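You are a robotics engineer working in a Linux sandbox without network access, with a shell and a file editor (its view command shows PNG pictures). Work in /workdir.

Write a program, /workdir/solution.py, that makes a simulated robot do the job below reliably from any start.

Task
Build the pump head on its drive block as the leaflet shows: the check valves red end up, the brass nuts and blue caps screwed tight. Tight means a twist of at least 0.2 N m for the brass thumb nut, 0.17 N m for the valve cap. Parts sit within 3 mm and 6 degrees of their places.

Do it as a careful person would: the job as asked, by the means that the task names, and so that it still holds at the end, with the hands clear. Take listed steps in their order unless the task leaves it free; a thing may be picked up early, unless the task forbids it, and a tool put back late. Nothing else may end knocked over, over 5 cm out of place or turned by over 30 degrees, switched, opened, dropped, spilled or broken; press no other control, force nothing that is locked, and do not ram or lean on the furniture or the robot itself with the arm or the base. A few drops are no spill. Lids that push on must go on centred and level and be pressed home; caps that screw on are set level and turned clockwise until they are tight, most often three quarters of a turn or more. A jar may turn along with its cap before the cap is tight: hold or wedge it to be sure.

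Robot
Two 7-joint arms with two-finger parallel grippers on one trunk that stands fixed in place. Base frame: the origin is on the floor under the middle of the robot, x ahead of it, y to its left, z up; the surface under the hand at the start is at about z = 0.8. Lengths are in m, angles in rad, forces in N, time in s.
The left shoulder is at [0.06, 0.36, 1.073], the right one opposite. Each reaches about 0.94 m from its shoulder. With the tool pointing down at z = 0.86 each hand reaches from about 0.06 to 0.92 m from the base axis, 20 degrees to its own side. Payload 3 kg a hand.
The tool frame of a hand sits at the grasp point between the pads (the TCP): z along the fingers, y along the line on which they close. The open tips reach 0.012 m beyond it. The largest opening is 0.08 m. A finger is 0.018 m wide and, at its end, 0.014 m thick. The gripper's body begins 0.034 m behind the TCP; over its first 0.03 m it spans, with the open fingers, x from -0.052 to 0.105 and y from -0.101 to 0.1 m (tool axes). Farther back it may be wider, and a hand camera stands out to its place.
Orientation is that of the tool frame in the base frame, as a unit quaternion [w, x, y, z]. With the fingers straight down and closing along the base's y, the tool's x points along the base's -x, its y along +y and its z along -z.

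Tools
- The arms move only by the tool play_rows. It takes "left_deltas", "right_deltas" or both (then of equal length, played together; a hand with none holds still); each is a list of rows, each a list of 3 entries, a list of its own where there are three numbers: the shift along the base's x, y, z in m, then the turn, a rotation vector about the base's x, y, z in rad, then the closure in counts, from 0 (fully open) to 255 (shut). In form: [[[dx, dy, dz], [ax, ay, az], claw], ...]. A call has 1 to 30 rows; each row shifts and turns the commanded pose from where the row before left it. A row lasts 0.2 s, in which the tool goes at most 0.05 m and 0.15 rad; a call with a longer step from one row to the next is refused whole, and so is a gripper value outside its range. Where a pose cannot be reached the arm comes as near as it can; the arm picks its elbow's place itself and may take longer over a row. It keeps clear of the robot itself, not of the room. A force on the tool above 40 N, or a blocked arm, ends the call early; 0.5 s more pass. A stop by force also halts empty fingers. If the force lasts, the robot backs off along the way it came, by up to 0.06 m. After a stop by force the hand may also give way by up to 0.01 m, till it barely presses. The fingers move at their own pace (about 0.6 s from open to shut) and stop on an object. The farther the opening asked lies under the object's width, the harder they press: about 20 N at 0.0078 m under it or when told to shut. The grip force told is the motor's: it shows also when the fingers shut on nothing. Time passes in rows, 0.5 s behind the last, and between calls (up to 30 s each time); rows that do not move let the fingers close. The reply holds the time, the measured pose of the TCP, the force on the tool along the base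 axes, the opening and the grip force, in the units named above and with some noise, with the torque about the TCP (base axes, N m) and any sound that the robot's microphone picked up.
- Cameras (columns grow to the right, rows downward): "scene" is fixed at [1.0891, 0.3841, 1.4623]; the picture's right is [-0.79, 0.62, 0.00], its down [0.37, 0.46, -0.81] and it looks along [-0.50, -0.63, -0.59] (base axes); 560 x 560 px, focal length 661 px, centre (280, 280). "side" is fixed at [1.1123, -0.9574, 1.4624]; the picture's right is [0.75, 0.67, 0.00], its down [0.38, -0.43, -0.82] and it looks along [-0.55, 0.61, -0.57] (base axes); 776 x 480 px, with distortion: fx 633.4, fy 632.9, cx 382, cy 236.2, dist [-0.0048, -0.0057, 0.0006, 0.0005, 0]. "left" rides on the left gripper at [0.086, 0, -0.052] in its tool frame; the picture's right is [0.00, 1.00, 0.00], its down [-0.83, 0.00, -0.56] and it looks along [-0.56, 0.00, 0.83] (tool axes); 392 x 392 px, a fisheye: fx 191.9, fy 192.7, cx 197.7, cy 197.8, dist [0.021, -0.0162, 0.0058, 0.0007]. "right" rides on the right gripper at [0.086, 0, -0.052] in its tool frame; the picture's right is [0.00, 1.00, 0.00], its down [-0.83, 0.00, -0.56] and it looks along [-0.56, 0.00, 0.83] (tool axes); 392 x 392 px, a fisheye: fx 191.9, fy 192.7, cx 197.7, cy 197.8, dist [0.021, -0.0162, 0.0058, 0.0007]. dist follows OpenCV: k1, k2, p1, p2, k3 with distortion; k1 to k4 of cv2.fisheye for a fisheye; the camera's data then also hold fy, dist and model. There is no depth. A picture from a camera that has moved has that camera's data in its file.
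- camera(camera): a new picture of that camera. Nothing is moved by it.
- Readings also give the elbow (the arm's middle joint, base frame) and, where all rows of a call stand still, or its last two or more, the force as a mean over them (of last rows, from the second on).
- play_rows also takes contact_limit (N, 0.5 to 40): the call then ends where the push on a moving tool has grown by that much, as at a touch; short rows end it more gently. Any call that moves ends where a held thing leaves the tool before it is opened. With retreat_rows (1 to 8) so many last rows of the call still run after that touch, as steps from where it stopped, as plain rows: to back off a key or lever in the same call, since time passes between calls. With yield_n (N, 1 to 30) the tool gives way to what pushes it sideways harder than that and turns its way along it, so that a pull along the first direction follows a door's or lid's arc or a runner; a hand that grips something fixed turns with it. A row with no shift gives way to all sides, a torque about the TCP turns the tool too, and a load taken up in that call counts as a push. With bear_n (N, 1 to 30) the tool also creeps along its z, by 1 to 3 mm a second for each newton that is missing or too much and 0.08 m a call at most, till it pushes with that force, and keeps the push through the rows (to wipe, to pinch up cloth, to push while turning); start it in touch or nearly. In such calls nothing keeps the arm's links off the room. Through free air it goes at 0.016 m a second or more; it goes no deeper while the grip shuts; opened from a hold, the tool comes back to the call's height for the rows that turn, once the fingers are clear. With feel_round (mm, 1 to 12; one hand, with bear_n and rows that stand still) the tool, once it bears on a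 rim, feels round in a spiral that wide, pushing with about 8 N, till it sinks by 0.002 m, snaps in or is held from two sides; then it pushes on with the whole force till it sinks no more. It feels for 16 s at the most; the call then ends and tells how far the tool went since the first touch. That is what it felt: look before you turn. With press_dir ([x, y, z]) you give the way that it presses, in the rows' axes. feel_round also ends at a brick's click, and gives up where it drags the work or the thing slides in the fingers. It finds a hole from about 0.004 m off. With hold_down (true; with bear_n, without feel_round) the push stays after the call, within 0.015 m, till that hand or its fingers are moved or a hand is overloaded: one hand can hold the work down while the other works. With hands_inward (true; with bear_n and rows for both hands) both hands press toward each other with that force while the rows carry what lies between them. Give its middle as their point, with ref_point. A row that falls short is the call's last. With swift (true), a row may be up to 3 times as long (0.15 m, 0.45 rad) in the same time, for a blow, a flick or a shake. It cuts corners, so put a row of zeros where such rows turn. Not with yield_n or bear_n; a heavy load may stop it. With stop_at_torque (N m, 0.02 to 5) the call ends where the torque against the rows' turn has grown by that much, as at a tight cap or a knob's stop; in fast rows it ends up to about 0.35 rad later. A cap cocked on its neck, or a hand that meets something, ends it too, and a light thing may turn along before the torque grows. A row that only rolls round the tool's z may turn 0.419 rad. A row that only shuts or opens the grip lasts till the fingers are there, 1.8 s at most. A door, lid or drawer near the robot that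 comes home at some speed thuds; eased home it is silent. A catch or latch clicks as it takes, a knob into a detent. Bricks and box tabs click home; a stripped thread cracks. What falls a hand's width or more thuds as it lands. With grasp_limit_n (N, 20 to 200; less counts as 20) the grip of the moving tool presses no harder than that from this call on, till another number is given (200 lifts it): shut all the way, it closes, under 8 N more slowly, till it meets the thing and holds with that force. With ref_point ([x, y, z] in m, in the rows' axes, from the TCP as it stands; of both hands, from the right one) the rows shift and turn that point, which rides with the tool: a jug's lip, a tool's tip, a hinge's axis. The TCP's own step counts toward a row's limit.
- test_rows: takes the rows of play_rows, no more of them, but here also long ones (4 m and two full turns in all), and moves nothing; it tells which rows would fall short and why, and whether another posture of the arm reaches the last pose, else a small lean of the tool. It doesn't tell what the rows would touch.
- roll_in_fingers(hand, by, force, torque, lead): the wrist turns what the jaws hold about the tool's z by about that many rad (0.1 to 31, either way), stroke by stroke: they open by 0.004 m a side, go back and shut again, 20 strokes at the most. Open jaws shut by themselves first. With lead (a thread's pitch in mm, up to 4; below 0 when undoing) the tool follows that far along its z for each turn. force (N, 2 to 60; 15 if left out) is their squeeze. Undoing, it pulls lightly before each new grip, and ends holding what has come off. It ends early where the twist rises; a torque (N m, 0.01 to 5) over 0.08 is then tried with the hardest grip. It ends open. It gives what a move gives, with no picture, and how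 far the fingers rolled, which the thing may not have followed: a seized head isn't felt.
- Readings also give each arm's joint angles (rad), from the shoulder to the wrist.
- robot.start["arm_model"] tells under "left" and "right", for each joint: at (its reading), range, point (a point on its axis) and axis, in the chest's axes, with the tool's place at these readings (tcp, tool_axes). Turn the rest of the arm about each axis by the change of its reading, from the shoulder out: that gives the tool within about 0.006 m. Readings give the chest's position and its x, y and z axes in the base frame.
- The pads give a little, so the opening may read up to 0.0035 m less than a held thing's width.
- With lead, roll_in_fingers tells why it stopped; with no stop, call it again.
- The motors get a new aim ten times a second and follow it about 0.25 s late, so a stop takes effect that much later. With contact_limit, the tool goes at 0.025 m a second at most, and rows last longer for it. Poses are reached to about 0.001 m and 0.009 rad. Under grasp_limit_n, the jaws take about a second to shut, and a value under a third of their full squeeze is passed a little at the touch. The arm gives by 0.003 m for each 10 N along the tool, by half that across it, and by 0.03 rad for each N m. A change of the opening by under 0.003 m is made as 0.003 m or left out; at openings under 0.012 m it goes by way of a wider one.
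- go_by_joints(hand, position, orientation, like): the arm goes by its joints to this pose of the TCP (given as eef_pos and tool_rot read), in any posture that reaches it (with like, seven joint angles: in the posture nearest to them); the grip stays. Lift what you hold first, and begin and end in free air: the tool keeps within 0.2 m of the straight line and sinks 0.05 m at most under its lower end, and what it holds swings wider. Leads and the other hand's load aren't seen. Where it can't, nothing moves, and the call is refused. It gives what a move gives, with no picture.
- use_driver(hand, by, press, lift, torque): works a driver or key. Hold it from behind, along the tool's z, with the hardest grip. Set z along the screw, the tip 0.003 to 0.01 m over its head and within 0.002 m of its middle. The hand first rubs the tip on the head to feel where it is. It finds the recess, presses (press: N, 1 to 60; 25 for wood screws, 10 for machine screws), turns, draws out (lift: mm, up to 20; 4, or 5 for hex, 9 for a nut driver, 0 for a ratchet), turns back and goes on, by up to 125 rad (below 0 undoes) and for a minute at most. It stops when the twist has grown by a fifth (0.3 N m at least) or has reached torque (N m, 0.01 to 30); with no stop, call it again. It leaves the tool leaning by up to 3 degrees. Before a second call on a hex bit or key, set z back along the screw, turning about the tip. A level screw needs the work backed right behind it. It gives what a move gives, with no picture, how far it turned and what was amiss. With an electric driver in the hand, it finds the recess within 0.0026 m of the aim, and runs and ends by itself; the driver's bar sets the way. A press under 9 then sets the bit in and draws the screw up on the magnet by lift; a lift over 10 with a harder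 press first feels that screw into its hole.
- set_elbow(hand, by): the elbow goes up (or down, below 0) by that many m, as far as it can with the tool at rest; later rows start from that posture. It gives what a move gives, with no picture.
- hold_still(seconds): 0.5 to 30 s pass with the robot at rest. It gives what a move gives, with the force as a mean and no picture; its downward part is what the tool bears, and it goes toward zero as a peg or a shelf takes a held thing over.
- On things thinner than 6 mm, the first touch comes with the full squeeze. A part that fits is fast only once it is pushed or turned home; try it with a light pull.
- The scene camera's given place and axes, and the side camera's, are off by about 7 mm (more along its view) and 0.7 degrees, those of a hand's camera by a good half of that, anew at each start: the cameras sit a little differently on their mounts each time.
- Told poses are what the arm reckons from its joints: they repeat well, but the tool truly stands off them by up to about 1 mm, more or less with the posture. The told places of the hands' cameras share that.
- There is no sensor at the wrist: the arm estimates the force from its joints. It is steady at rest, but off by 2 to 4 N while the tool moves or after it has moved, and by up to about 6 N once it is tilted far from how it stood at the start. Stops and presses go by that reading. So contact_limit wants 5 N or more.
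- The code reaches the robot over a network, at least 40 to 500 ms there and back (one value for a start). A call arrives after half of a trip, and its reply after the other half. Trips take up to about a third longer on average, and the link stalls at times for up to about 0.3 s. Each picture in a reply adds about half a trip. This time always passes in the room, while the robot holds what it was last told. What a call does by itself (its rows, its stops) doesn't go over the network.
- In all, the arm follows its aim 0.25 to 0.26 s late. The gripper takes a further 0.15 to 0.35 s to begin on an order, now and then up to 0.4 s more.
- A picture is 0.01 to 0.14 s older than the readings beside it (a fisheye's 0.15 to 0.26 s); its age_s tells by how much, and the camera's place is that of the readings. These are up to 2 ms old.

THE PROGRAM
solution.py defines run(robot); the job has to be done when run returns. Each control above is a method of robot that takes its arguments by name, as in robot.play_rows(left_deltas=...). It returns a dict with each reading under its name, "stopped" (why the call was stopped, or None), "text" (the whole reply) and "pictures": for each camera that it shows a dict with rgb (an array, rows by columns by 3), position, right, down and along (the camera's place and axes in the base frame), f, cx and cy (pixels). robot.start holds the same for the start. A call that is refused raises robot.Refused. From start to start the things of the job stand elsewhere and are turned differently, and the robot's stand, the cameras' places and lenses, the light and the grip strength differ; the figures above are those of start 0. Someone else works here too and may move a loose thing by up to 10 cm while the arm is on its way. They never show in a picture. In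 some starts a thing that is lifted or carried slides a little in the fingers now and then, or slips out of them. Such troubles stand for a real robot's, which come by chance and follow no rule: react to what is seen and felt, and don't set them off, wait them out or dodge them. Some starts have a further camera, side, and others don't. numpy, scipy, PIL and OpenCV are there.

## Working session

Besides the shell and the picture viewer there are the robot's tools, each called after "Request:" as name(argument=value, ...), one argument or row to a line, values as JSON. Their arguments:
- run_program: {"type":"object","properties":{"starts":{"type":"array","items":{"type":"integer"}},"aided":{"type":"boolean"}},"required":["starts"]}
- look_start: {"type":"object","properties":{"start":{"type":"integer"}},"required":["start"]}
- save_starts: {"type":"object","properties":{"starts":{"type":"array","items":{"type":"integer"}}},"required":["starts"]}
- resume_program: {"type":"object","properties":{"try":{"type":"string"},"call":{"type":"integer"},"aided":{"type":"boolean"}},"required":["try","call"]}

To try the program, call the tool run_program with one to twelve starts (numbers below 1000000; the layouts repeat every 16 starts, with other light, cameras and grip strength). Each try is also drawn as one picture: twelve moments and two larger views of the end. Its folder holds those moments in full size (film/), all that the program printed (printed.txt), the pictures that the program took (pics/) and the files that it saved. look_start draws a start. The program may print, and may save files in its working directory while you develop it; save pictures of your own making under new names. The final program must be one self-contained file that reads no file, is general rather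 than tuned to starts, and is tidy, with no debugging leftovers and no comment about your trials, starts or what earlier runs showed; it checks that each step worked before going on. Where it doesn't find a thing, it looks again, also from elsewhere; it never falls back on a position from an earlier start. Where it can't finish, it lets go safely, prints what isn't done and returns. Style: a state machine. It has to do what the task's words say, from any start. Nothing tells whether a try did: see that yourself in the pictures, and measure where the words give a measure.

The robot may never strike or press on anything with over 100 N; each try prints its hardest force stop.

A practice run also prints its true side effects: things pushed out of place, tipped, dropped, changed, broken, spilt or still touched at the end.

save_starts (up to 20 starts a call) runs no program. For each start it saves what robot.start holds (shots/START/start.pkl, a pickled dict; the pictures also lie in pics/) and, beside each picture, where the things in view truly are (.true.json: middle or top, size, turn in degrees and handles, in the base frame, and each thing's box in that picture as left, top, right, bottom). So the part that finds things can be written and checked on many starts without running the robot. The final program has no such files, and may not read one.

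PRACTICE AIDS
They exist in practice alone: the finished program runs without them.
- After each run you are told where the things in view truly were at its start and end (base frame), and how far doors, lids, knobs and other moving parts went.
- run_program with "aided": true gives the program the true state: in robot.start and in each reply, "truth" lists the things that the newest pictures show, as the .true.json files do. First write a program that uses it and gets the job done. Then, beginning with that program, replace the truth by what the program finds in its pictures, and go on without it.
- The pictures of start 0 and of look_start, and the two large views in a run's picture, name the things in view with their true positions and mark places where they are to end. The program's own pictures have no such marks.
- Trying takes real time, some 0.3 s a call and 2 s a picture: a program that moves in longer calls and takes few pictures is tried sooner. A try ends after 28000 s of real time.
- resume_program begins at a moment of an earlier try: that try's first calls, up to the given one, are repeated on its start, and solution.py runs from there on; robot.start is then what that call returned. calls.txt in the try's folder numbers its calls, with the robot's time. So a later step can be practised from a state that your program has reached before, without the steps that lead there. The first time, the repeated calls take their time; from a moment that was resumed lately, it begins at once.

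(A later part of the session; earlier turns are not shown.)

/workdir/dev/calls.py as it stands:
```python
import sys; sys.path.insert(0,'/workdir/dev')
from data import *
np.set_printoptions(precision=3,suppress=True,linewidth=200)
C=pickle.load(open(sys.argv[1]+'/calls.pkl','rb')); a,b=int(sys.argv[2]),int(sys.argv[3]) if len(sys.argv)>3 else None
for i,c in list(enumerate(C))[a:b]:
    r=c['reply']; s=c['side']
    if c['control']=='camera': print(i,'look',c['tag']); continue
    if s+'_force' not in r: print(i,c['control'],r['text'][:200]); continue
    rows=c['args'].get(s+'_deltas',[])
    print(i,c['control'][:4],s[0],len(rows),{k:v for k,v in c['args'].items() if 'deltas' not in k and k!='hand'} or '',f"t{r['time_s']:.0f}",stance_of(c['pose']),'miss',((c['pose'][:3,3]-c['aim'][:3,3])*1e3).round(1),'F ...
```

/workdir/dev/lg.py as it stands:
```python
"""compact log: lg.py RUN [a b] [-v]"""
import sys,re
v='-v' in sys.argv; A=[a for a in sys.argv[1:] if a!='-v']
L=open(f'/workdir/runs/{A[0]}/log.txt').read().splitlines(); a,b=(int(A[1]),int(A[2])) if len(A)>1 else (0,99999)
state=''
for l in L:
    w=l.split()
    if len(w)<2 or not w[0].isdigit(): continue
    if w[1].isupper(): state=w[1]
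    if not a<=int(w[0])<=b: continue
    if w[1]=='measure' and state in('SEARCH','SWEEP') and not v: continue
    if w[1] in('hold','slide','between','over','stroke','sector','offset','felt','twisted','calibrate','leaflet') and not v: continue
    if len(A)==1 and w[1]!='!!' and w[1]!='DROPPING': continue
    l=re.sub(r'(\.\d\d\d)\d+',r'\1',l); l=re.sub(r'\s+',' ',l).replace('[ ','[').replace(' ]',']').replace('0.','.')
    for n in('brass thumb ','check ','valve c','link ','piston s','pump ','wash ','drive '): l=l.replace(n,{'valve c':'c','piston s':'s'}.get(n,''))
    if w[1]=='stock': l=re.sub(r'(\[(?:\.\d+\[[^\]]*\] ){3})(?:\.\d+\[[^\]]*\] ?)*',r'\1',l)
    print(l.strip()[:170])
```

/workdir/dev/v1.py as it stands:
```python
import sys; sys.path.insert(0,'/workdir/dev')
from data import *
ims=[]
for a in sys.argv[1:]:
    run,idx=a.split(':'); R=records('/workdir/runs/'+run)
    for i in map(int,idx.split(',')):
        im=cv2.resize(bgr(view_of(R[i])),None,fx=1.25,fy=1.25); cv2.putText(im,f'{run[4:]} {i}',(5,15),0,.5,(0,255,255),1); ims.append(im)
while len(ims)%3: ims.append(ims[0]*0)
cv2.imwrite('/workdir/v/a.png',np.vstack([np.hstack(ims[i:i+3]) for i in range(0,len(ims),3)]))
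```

```bash
cd /workdir && cat src/40_arm.py
```

```text
# ---------------------------------------------------------------------------- the arms

FULL_OPENING = 0.08
UPPER_ARM, FOREARM, ELBOW_SET = 0.3266, 0.3928, 0.0825
WRIST_BACK, WRIST_ASIDE = 0.207, 0.088
LINK_RADIUS, ELBOW_RADIUS = 0.058, 0.093
HAND_BOXES = [(np.array(low), np.array(high)) for low, high in (
    ((-0.023, -0.102, -0.055), (0.023, 0.102, -0.034)),  # palm
    ((-0.032, -0.102, -0.155), (0.032, 0.102, -0.055)),  # body
    ((-0.053, -0.019, -0.083), (-0.03, 0.019, -0.045)),  # box at the back
    ((0.068, -0.016, -0.083), (0.106, 0.016, -0.046)),  # camera
    ((0.03, -0.008, -0.1), (0.07, 0.008, -0.068)))]  # camera stalk
CARRY_HEIGHT = BENCH + 0.06
HIGH = BENCH + 0.34
SIDE_LIMIT = 0.76  # how far to either side the arms may go, clear of what stands beside the bench
STIFFNESS = 3300  # N for each m that the arm gives along the tool


def pose_of(stance):
    """The tool's pose for a stance: x, y, z, the heading of its camera side, lean and roll.

    The fingers lean toward the camera side, about the line on which they close.
    """
    (x, y, z), (ch, cl, cr), (sh, sl, sr) = stance[:3], map(math.cos, stance[3:]), map(math.sin, stance[3:])
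    return np.array([[ch * cl, ch * sl * sr + sh * cr, ch * sl * cr - sh * sr, x],
                     [sh * cl, sh * sl * sr - ch * cr, sh * sl * cr + ch * sr, y],
                     [sl, -cl * sr, -cl * cr, z],
                     [0, 0, 0, 1]])


def stance_of(pose):
    yaw, pitch, roll = Rotation.from_matrix(pose[:3, :3]).as_euler("ZYX")
    return np.append(pose[:3, 3], [yaw, -pitch, wrap(roll - math.pi)])


def stance_at(point, yaw, lean=0.0, roll=0.0):
    return np.append(point, [yaw, lean, roll])


def stance_with_eye(eye, yaw, lean):
    return stance_at(eye - apply(pose_of(stance_at((0, 0, 0), yaw, lean)), CAMERA_AT), yaw, lean)


def raised(stance, by):
    return stance + [0, 0, by, 0, 0, 0]


def backed(stance, by):
    """The stance drawn back along the fingers."""
    return np.append(apply(pose_of(stance), (0, 0, -by)), stance[3:])


def between(a, b, shift=0.04, turn=0.14):
    """Evenly spaced stances from just after a up to b."""
    yaw, lean, roll = np.abs(b - a)[3:]
    count = max(1, math.ceil(norm(b[:3] - a[:3]) / shift), math.ceil(math.hypot(yaw + roll, lean) / turn))
    return [a + (b - a) * (i + 1) / count for i in range(count)]


def stretches(way):
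    """A way cut into pieces, in none of which the tool turns far."""
    turned = np.cumsum(norm(np.diff(way, axis=0, prepend=way[:1])[:, 3:]))
    count = max(1, math.ceil(turned[-1] / 1.6))
    pieces = np.split(way, np.searchsorted(turned, np.arange(1, count) * turned[-1] / count) + 1)
    return [list(piece) for piece in pieces]


@functools.lru_cache(maxsize=50)
def hand_corners(opening):
    return np.vstack([grid_of(*zip(low, high)) for low, high in HAND_BOXES + finger_boxes(opening)])


def hand_floor(stance, opening):
    """The height of the hand's lowest point."""
    return apply(pose_of(stance), hand_corners(opening))[:, 2].min()


def box_gap(points, low, high):
    beyond = np.maximum(low - points, points - high)
    return norm(np.maximum(beyond, 0)) + np.minimum(beyond.max(-1), 0)


def line_gap(points, a, b):
    along = np.clip((points - a) @ (b - a) / ((b - a) @ (b - a)), 0, 1)
    return norm(points - a - along[:, None] * (b - a))


class Arm:
    """One arm: its reach, its room to move, its moves, its grip and its camera."""

    def __init__(self, robot, side, readings):
        self.robot, self.side, self.readings = robot, side, readings
        model = robot.start["arm_model"][side]
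        self.shoulder = np.add(robot.start["chest position"], model["point"][0])
        self.outward = math.copysign(1, self.shoulder[1])
        sign = math.copysign(1, np.dot(model["axis"][6], model["tool_axes"][2]))
        self.roll_range = sorted(sign * limit for limit in model["range"][6])
        self.mount = Mount()
        self.aim = self.pose
        self.claw = 0
        self.held, self.hold = None, None

    # Readings

    def reading(self, name):
        return self.readings[f"{self.side}_{name}"]

    @property
    def pose(self):
        turn = Rotation.from_quat(np.roll(self.reading("tool_rot"), -1))
        return frame(self.reading("eef_pos"), turn.as_rotvec())

    @property
    def stance(self):
        return stance_of(self.aim)

    @property
    def opening(self):
        return self.reading("grip_width")

    @property
    def grips(self):
        """Whether the fingers press on something between them."""
        return self.opening > 0.002 and self.reading("gripper_force") > 5

    @property
    def force(self):
        return np.array(self.reading("force"))

    @property
    def push(self):
        """The force with which the tool bears down."""
        return self.force[2]

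    def call(self, control, **arguments):
        reply = getattr(self.robot, control)(**arguments)
        self.readings.update(reply)
        if self.held:
            self.held.pose = self.pose @ self.hold
            if not self.grips:
                raise Trouble(f"the {self.held.shape.name} has left the fingers")
        return reply

    def look(self):
        picture = self.call("camera", camera=self.side)["pictures"][self.side]
        return View(picture, self.mount, self.pose, self.opening, self.held)

    def viewpoint(self, target, cloud, yaw, lean, slant, distance, yaw_cost=0.5):
        """The clear stance nearest to a wish: to see `target` from so far, at such a slant."""
        grid = grid_of(yaw + np.arange(-12, 12) * math.tau / 24, {lean, -0.25, 0.0, 0.3, 0.6},
                       {slant, -0.6, -0.3, 0.0, 0.3, 0.6, 0.9}, distance * np.array([1, 1.2, 1.5, 1.9, 2.4]))
        off_centre = grid[:, 2] + grid[:, 1] - CAMERA_SLANT
        grid = grid[(off_centre > -0.68) & (off_centre < 0.35)]
        cost = np.abs(grid - [yaw, lean, slant, distance]) @ [yaw_cost, 1.0, 1.0, 1.5 / distance]
        for yaw, lean, slant, distance in grid[np.argsort(cost)]:
            eye = target + distance * (math.sin(slant) * heading(yaw) + math.cos(slant) * UP)
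            if norm(eye - self.shoulder) < 1.0:
                stance = stance_with_eye(eye, yaw, lean)
                if self.can_take(stance, cloud, 0.085):
                    return stance
        return None

    # Reach and room

    def posture(self, pose):
        """Wrist, elbow, stretch to spare and the wrist's angle to spare, with the elbow up."""
        axis = pose[:3, 2]
        hub = pose[:3, 3] - WRIST_BACK * axis
        inward = back = unit(self.shoulder - hub)
        for _ in range(3):
            aside = back + 0.6 * inward
            aside = unit(aside - (aside @ axis) * axis)
            wrist = hub + WRIST_ASIDE * aside
            span = math.dist(wrist, self.shoulder)
            ahead = (wrist - self.shoulder) / span
            above = unit(UP - ahead[2] * ahead)
            out = (span ** 2 + UPPER_ARM ** 2 - FOREARM ** 2) / (2 * span)
            elbow = self.shoulder + out * ahead + math.sqrt(max(UPPER_ARM ** 2 - out ** 2, 0)) * above
            back = unit(elbow + ELBOW_SET * above - wrist)
        low, high = self.roll_range
        roll = math.atan2(-aside @ pose[:3, 1], aside @ pose[:3, 0])
        under = unit(back[2] * back - UP)
        bend = axis @ under + 0.7 * (axis @ np.cross(back, under)) ** 2  # below 0 the wrist would flip
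        return (wrist, elbow, min(UPPER_ARM + FOREARM - span, span - 0.24),
                min((high - low) / 2 - abs(wrap(roll - (high + low) / 2)), bend + 0.24))

    def easy_yaw(self, point):
        """The heading of the camera side with which the wrist is in the middle of its range."""
        return bearing(point, self.shoulder) - sum(self.roll_range) / 2

    def turn_to(self, yaw):
        """How far the upright tool has to turn to a heading, the way round that the wrist allows."""
        easy = self.easy_yaw(self.stance[:3])
        return wrap(yaw - easy) - wrap(self.stance[3] - easy)

    def spare_reach(self, stance):
        """How much farther the arm could stretch here; below 0 where it can't take the stance."""
        _, _, stretch, angle = self.posture(pose_of(stance))
        return stretch if angle > 0.12 else -1.0

    def room(self, stance, cloud, opening, load=True):
        """The least gap from the arm (and its load) to a cloud of points."""
        pose = pose_of(stance)
        low, high = np.array(HAND_BOXES + finger_boxes(opening)).transpose(1, 0, 2)
        local = (cloud - pose[:3, 3]) @ pose[:3, :3]
        local = local[box_gap(local, low.min(0), high.max(0)) < (0.07 if self.held else 0.02)]
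        gaps = [box_gap(local[:, None], low, high).min(initial=0.02),
                SIDE_LIMIT - np.abs(apply(pose, hand_corners(opening))[:, 1]).max()]
        if self.held and load:
            shape, inside = self.held.shape, apply(inverse(self.hold), local)
            gaps.append(box_gap(inside, shape.low, shape.high).min(initial=0.03) - 0.01)
        wrist, elbow, _, _ = self.posture(pose)
        tall = cloud[cloud[:, 2] > min(wrist[2], pose[2, 3] - 0.15 * pose[2, 2]) - 0.1]
        cheek = wrist - self.outward * 0.09 * unit(np.cross(pose[:3, 2], wrist - pose[:3, 3]))
        for a, b in ((apply(pose, (0, 0, -0.15)), apply(pose, (0, 0, -0.24))),
                     (wrist, cheek), (cheek, elbow), ((wrist + elbow) / 2, elbow)):
            gaps.append(line_gap(tall, a, b).min(initial=SIDE_LIMIT - abs(b[1])) - LINK_RADIUS)
        across = 0.05 * unit(np.cross(UP, elbow - self.shoulder))
        for a, b in ((elbow - across, elbow + across), (self.shoulder + 0.12 * UP, elbow)):
            gaps.append(line_gap(tall, a, b).min(initial=SIDE_LIMIT - abs(b[1])) - ELBOW_RADIUS)
        return min(gaps)

    def is_clear(self, stance, cloud, gap, over_bench=0.011):
        return (hand_floor(stance, self.opening) > BENCH + over_bench
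                and self.room(stance, cloud, self.opening) > gap)

    def can_take(self, stance, cloud, over_bench=0.012):
        return self.spare_reach(stance) > 0.004 and self.is_clear(stance, cloud, 0.012, over_bench)

    def holding(self, part, hold, width):
        """A stand-in for this arm with a part in its fingers, to plan with."""
        arm = copy.copy(self)
        arm.readings = {**self.readings, f"{self.side}_grip_width": width}
        arm.held, arm.hold = part, hold
        return arm

    def lowest_point(self, stance):
        """The height of the finger tips, or of the load's underside."""
        tips = stance[2] - 0.015
        if not self.held:
            return tips
        return min(tips, apply(pose_of(stance) @ self.hold, self.held.shape.cloud)[:, 2].min())

    # Moves

    def rows(self, stances):
        poses = [self.aim] + [pose_of(stance) for stance in stances]
        return {f"{self.side}_deltas": [
            [(b[:3, 3] - a[:3, 3]).tolist(), turn_between(a, b).tolist(), self.claw]
            for a, b in zip(poses, poses[1:])]}

    def play(self, stances, **options):
        """Plays rows through the stances.  Returns why the robot stopped early, or None."""
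        for first in range(0, len(stances), 30):
            batch = stances[first:first + 30]
            reply = self.call("play_rows", **self.rows(batch), **options)
            if reply["stopped"] or "out of reach" in reply["text"]:
                self.aim = self.pose
                return reply["stopped"] or "out of reach"
            self.aim = pose_of(batch[-1])
        return None

    def glide(self, stances):
        """Goes through stances in free air, and comes to rest at the last."""
        for _ in range(3):
            stop = self.play(stances + stances[-1:] * 2)
            if stop:
                raise Trouble(f"the {self.side} arm did not get through ({stop})")
            if norm(self.pose[:3, 3] - stances[-1][:3]) < 0.002:
                return
            self.aim = self.pose
            stances = self.line_to(stances[-1])
        raise Trouble(f"the {self.side} arm fell short")

    def line_to(self, goal, step=0.02):
        start = self.stance
        return between(start, np.append(goal[:3], start[3:] + wrap(goal[3:] - start[3:])), step)

    def lifted(self, stance, height):
        """The stance raised to carry its load over the bench, and on to a height if in reach."""
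        stance = raised(stance, max(0.0, CARRY_HEIGHT - self.lowest_point(stance)))
        while stance[2] < height and self.spare_reach(raised(stance, 0.01)) > 0.002:
            stance = raised(stance, 0.01)
        return stance

    def routes(self, start, goal):
        """Ways to a goal, the plainest first: up, across (perhaps by a further point) and down."""
        turn = wrap(goal[3] - start[3])
        middle = (start[:2] + goal[:2]) / 2
        inward = unit(self.shoulder[:2] - middle)
        detours = [middle + inward * a + inward[::-1] * [b, -b] for a, b in (
            (0, 0), (0.1, 0), (-0.1, 0), (0.1, 0.15), (0.1, -0.15), (-0.15, 0.15), (-0.15, -0.15))]
        for height in BENCH + np.array([0, 0.1, 0.13, 0.16, 0.2, 0.25, 0.3, 0.35, 0.4]):
            ends = [(self.lifted(start, height), self.lifted(end, height), end) for end in (
                goal + [0, 0, 0, start[3] + by - goal[3], 0, 0]
                for by in (turn, turn - math.copysign(math.tau, turn)))]
            yield from ends
            if height > BENCH + 0.15:
                for (first, last, end), detour, share in itertools.product(ends, detours, (1, 0, 0.5)):
                    turned = (first + share * (last - first))[3:]
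                    yield first, np.concatenate([detour, [height], turned]), last, end

    def clear_ways(self, start, goal, cloud, most=None):
        """The routes to a goal that are within reach and clear of the cloud, row by row."""
        for first, *further, end in itertools.islice(self.routes(start, goal), most):
            legs = zip([first] + further, further)
            across = [first] + [s for a, b in legs for s in between(a, b, 0.02, 0.1)]
            upward = between(start, first, 0.02)[1:] + between(across[-1], end, 0.02)
            if (all(self.spare_reach(s) > 0.001 for s in across + upward)
                    and all(self.is_clear(s, cloud, 0.01) for s in across)
                    and all(self.room(s, cloud, self.opening, False) > 0 for s in upward)):
                corners, way = [start, first] + further + [end], []
                for a, b in zip(corners, corners[1:]):
                    if norm(b - a) > 1e-4:
                        brisk = norm((b - a)[:2]) > 1e-4 and not self.held
                        way += between(a, b, 0.04 if brisk else 0.024) + [b]
                yield way or [end]

    def go_toward(self, goal, cloud, even_if_wound=False):
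        """Follows a clear way to a stance, till the shoulder turns over.  Tells whether there was one."""
        for way in itertools.islice(self.clear_ways(self.stance, goal, cloud), 12):
            if "every row is in reach" in self.robot.test_rows(**self.rows(thinned(np.array(way), 30)))["text"]:
                for stretch in stretches(way):
                    self.glide(stretch)
                    self.lift_elbow()
                    if self.is_wound and not even_if_wound:
                        break
                return True
        return False

    def try_travel(self, goal, cloud):
        """Goes to a stance by a clear way.  Tells whether there was one."""
        for _ in range(2):
            if self.is_wound:
                self.unwind(cloud)
            if not self.go_toward(goal, cloud):
                return False
            if not self.is_wound:
                return True
        return False

    def lift_elbow(self):
        """Brings the elbow back up where it has swung aside.  The lower it is, the more that matters."""
        highest = self.posture(self.pose)[1][2]
        sag = highest - self.reading("elbow")[2]
        if sag > (0.03 if highest > BENCH + 0.44 else 0.009):
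            self.call("set_elbow", hand=self.side, by=float(sag))

    @property
    def is_wound(self):
        """Whether the shoulder has turned over, which keeps the elbow from rising."""
        return abs(self.reading("joint angles")[2]) > 1.6

    def unwind(self, cloud):
        """Turns the shoulder back, high up where the upper arm stands upright."""
        point = self.shoulder + 0.57 * heading(-0.2 * self.outward) + 0.1 * UP
        rest = stance_at(point, self.easy_yaw(point))
        for stance in (self.lifted(self.stance, rest[2]), rest):
            self.go_toward(stance, cloud, even_if_wound=True)
        if norm(self.stance[:3] - point) > 0.02:
            raise Trouble(f"the {self.side} arm has no way to unwind")
        first, _, third, *others = self.reading("joint angles")
        self.call("go_by_joints", hand=self.side, position=self.reading("eef_pos"),
                  orientation=self.reading("tool_rot"), like=[first + third, 0.0, 0.0, *others])
        self.aim = self.pose

    def travel(self, goal, cloud):
        if not self.try_travel(goal, cloud):
            raise Trouble(f"the {self.side} arm has no clear way")

    def settle(self, goal):
        """Trims the pose in free air.  The arm ignores tiny steps, so each goes by a small hop."""
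        target = pose_of(goal)
        self.play(self.line_to(goal))
        for _ in range(3):
            miss, twist = self.pose[:3, 3] - goal[:3], turn_between(target, self.pose)
            if norm(miss * [1, 1, 0.4]) < 0.0005 and norm(twist * [0.5, 0.5, 1]) < 0.004:
                return
            self.aim = nudged(target, 0.7 * miss, 0.7 * twist)
            self.play([goal + [0, 0, 0.003, 0.02, 0, 0], goal])

    def feel_toward(self, goal, step=0.004, limit=7):
        """Goes straight to a stance close by, till it touches.  Returns how far it fell short."""
        short = norm(self.pose[:3, 3] - goal[:3])
        for attempt in range(4):
            stop = self.play(self.line_to(goal, step), contact_limit=limit)
            before, short = short, norm(self.pose[:3, 3] - goal[:3])
            if not stop or short < 0.0015 or (attempt and short > before - 0.001):
                break
            step = 0.002
        return short

    def feel_round(self):
        """Bears down lightly and feels for the hole under the load."""
        stop = self.play([self.stance] * 3, bear_n=8, press_dir=[0, 0, -1], feel_round=3)
        self.aim = self.pose if stop else nudged(self.pose, -UP * max(0.0, self.push) / STIFFNESS)

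    def press(self, force):
        """Goes down step by step till it bears with about that force, giving way to the side."""
        unloaded = self.force
        for _ in range(14):
            missing = min(force - self.push, 12)
            if missing < 2.5:
                return
            aside = 0.6 * (self.force - unloaded)[:2] * (self.push > 5)
            if self.play([self.stance + np.array([*aside, -missing, 0, 0, 0]) / STIFFNESS]):
                break
        raise Trouble(f"the {self.side} hand could not press as it should")

    def rise(self, by):
        self.glide(between(self.stance, raised(self.stance, by), 0.015))

    def roll_by(self, angle, lift=0.0, step=0.35, **options):
        """Turns the upright tool on the spot.  Tells whether a twist stopped it."""
        stop = self.play(between(self.stance, self.stance + [0, 0, lift, angle, 0, 0], turn=step), **options)
        if stop and "torque" not in stop:
            raise Trouble(f"the {self.side} wrist did not get round ({stop})")
        return bool(stop)

    def roll_to(self, goal):
        """Turns the empty hand on the spot and then shifts it a little, to a stance."""
        self.roll_by(self.turn_to(goal[3]))
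        if norm(self.pose[:3, 3] - self.aim[:3, 3]) > 0.0012:
            self.aim = self.pose
        self.play(self.line_to(goal, 0.01))

    def open_to(self, opening):
        self.claw = int(np.clip(round(255 * (1 - opening / FULL_OPENING)), 0, 255))
        self.play([self.stance])

    def shut(self, most_force=200):
        self.claw = 255
        self.play([self.stance], grasp_limit_n=most_force)

    def open_wide(self, cloud):
        """Opens the fingers all the way, at a height where they have the room."""
        if self.claw:
            by = next((by for by in np.arange(0, 0.2, 0.01)
                       if self.room(raised(self.stance, by), cloud, FULL_OPENING) > 0.005), 0.2)
            if by:
                self.rise(by)
            self.open_to(FULL_OPENING)

    def take(self, part, hold):
        self.held, self.hold = part, hold
        part.held, part.pose = True, self.pose @ hold

    def give_up(self):
        """Notes that the load is no longer carried."""
        if self.held:
            self.held.held, self.held = False, None

    def release(self, opening):
        self.give_up()
        self.open_to(opening)
```

```bash
cd /workdir && export OMP_NUM_THREADS=1; timeout 100 python dev/calls.py runs/042_start151 884 922 | cut -c1-260; timeout 100 python dev/lg.py 042_start151 883 921 -v | cut -c1-200; timeout 100 python dev/v1.py 042_start151:191,192,193,194,195,196,197,198,199
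```

```text
884 play r 3  t1397 [ 0.631  0.057  0.864 -1.832  0.002  0.003] miss [ -0.3   0.6 -15.5] F [-1.6, -1.1, -0.8] w 0.04 q  
885 play r 9 {'contact_limit': 7} t1399 [ 0.631  0.057  0.824 -1.832  0.002  0.003] miss [ -0.6   0.3 -40.3] F [-1.7, -0.2, -0.7] w 0.04 q  
886 play r 1  t1400 [ 0.631  0.057  0.824 -1.832  0.002  0.003] miss [-0.6  0.2 -0.2] F [-1.8, -0.4, -0.7] w 0.04 q  
887 play r 2  t1401 [ 0.631  0.057  0.824 -1.832 -0.     0.003] miss [0.  0.1 0.2] F [-1.2, -0.5, -1.4] w 0.04 q  
888 look pick
889 play r 1 {'grasp_limit_n': 200} t1402 [ 0.631  0.057  0.824 -1.832 -0.     0.003] miss [-0.5  0.2  0.2] F [-1.2, -0.3, -1.4] w 0.0217 q  
890 play r 4  t1404 [ 0.631  0.057  0.849 -1.832 -0.     0.003] miss [-0.   0.1 24.5] F [-1.4, -0.6, -0.2] w 0.0217 q  
891 look pick
892 play r 20  t1409 [ 0.767 -0.227  0.967 -2.122  0.003  0.005] miss [ 136.  -284.   118.2] F [-0.9, -0.3, -1.5] w 0.0217 q  
893 look carry
894 play r 7  t1411 [ 0.699 -0.186  0.967 -2.122 -0.    -0.   ] miss [-67.7  41.5   0.6] F [-1.1, -0.6, -1.1] w 0.0217 q  
895 look carry
896 play r 7  t1414 [ 0.701 -0.258  0.967 -2.122 -0.    -0.   ] miss [  3.  -72.6   0.3] F [-1.6, 0.6, -0.7] w 0.0217 q  
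897 look carry
898 play r 4 {'contact_limit': 7} t1416 [ 0.702 -0.258  0.949 -2.122 -0.    -0.   ] miss [  0.9   0.  -17.3] F [-1.5, 0.1, -0.3] w 0.0217 q  
899 play r 1  t1417 [ 0.702 -0.258  0.949 -2.122 -0.    -0.   ] miss [ 0.7 -0.   0.8] F [-1.4, 0.0, -0.4] w 0.0217 q  
900 play r 2  t1418 [ 0.701 -0.257  0.948 -2.113  0.     0.   ] miss [-1.2  0.3 -0.8] F [-0.8, -0.4, -0.8] w 0.0217 q  
901 play r 2  t1419 [ 0.702 -0.258  0.948 -2.118 -0.     0.   ] miss [ 0.9 -0.3 -0.3] F [-1.8, 0.1, -1.1] w 0.0217 q  
902 look insert
903 play r 6 {'contact_limit': 7} t1421 [ 0.702 -0.257  0.935 -2.115 -0.     0.   ] miss [  0.8   0.3 -13.2] F [-1.3, -0.1, -0.7] w 0.0217 q  stopped in row 6 (right hand): the force on the tool changed by as much as was asked; the 
904 play r 2 {'contact_limit': 7} t1422 [ 0.702 -0.257  0.935 -2.124 -0.002  0.001] miss [ 0.  -0.1  0. ] F [0.5, 1.7, 1.9] w 0.0217 q  
905 play r 3 {'bear_n': 8, 'press_dir': [0, 0, -1], 'feel_round': 3} t1427 [ 0.702 -0.257  0.935 -2.133 -0.003  0.004] miss [0.8 0.2 2.4] F [-0.9, 0.5, -0.9] w 0.0217 q  stopped in row 3 (right hand): it sank and bears again, or is held from two sides; the com
906 play r 3 {'bear_n': 8, 'press_dir': [0, 0, -1], 'feel_round': 3} t1435 [ 0.702 -0.257  0.935 -2.14  -0.008  0.002] miss [ 0.   0.  -0.2] F [-1.8, -0.6, -0.6] w 0.0217 q  stopped in row 3 (right hand): it sank and bears again, or is held from two sides; the
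907 play r 3 {'bear_n': 8, 'press_dir': [0, 0, -1], 'feel_round': 3} t1441 [ 0.702 -0.257  0.935 -2.14  -0.011 -0.003] miss [ 0.   0.  -0.1] F [-3.1, -1.2, -0.5] w 0.0217 q  stopped in row 3 (right hand): it sank and bears again, or is held from two sides; the
908 play r 3 {'bear_n': 8, 'press_dir': [0, 0, -1], 'feel_round': 3} t1448 [ 0.702 -0.257  0.935 -2.143 -0.008 -0.007] miss [ 0.   0.  -0.1] F [-1.5, -1.8, -0.9] w 0.0217 q  stopped in row 3 (right hand): it sank and bears again, or is held from two sides; the
909 play r 6  t1452 [ 0.708 -0.234  1.014 -2.145 -0.008 -0.007] miss [-0.8  0.  49.8] F [-1.3, 0.3, -1.1] w 0.0 q  
910 play r 1  t1453 [ 0.708 -0.234  1.014 -2.145 -0.007 -0.008] miss [-0.8  0.  -0.3] F [-1.2, 0.3, -1.1] w 0.0798 q  
911 play r 6  t1455 [ 0.729 -0.17   0.925 -1.888  0.305 -0.   ] miss [ 20.3  63.9 -89.9] F [0.0, 0.6, -1.0] w 0.0798 q  
912 look search
913 play r 5  t1457 [ 0.727 -0.09   0.925 -1.881  0.303 -0.   ] miss [-2.7 79.5  0.1] F [-1.3, 0.6, 0.2] w 0.0798 q  
914 look search
915 play r 6  t1460 [ 0.649 -0.173  0.924 -1.881  0.303 -0.   ] miss [-78.1 -82.8  -0.4] F [-1.1, -0.7, -0.3] w 0.0798 q  
916 look search
917 play r 19  t1464 [ 0.778 -0.318  0.925  3.096  0.301 -0.003] miss [ 128.5 -145.4   -0.2] F [-0.7, -0.6, -0.8] w 0.0798 q  
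918 look search
919 play r 15  t1468 [ 0.82  -0.292  0.925  2.046  0.3   -0.003] miss [41.7 25.3 -0.1] F [-1.2, -0.3, -1.2] w 0.0798 q  
920 look search
921 play r 15  t1487 [ 0.63  -0.099  0.967 -2.904  0.151  0.   ] miss [-190.3  192.3   42. ] F [-1.3, -0.1, -0.6] w 0.0798 q  
883 measure cap [.1 .6 -.] merit .76 [#188 #189 #190]
883 PICK t1394 cap@[.631 .057 .8]/-.0
889 between sup .54 #191
892 hold [-.36 -.14 -.42] sup .64 w .021 [#192]
892 slide .65 [.1 -. -.2] [-. . .]
892 CARRY t1404 cap@[.631 .057 .824]/.0
894 hold [-.36 .02 -.32] sup .67 w .021 [#193]
894 slide .67 [. -. -.1] [-. . .]
896 hold [.47 .11 .9] sup .63 w .021 [#194]
896 slide .68 [-.7 -. 1.] [-. -.1 -.]
898 hold [.54 .12 .89] sup .60 w .021 [#195]
898 slide .64 [-.6 -. .9] [-. -.1 -.]
898 measure block [-.1 .2 -.5] merit .77 [#193 #194 #195]
898 offset .711 [.000 . .]
898 INSERT t1414 cap@[.701 -.258 .942]/-16.6
903 hold [.46 .12 .84] sup .60 w .021 [#196]
903 slide .64 [-.6 -.1 .9] [-. -.1 -.]
905 insert .110 1.900
906 felt .110 -.900
907 felt .110 -.600
908 felt .110 -.500
909 felt .110 -.900
909 !! insert: the cap does not go in
909 RECOVER t1448 cap@[.702 -.257 .910]/-17.8
909 SET_DOWN t1448 cap@[.702 -.257 .910]/-17.8 right [.631 .057 .824 -1.833 -. .] spot (array([.74, -.12, .8]), .0, array([.74, -.12, .82, -2.14, -. , -.]))
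909 !! set_down: the cap has left the fingers
909 RECOVER t1450 cap@[.709 -.233 .940]/-17.8
910 SEARCH t1452 cap@[.709 -.233 .940]/-17.8
921 measure block [-6.7 -.8 -.1] merit .75 [#198 #199 #200 #201]
921 stock cap [.20[.689 -.218] .19[.686 -.303] .19[.686 -.303] ]
921 PLAN t1468 cap@[.400 .033 .8]/-.0
921 APPROACH t1468 cap@[.400 .033 .8]/-.0 right [.401 .033 .824 4.712 . .] spot None
```

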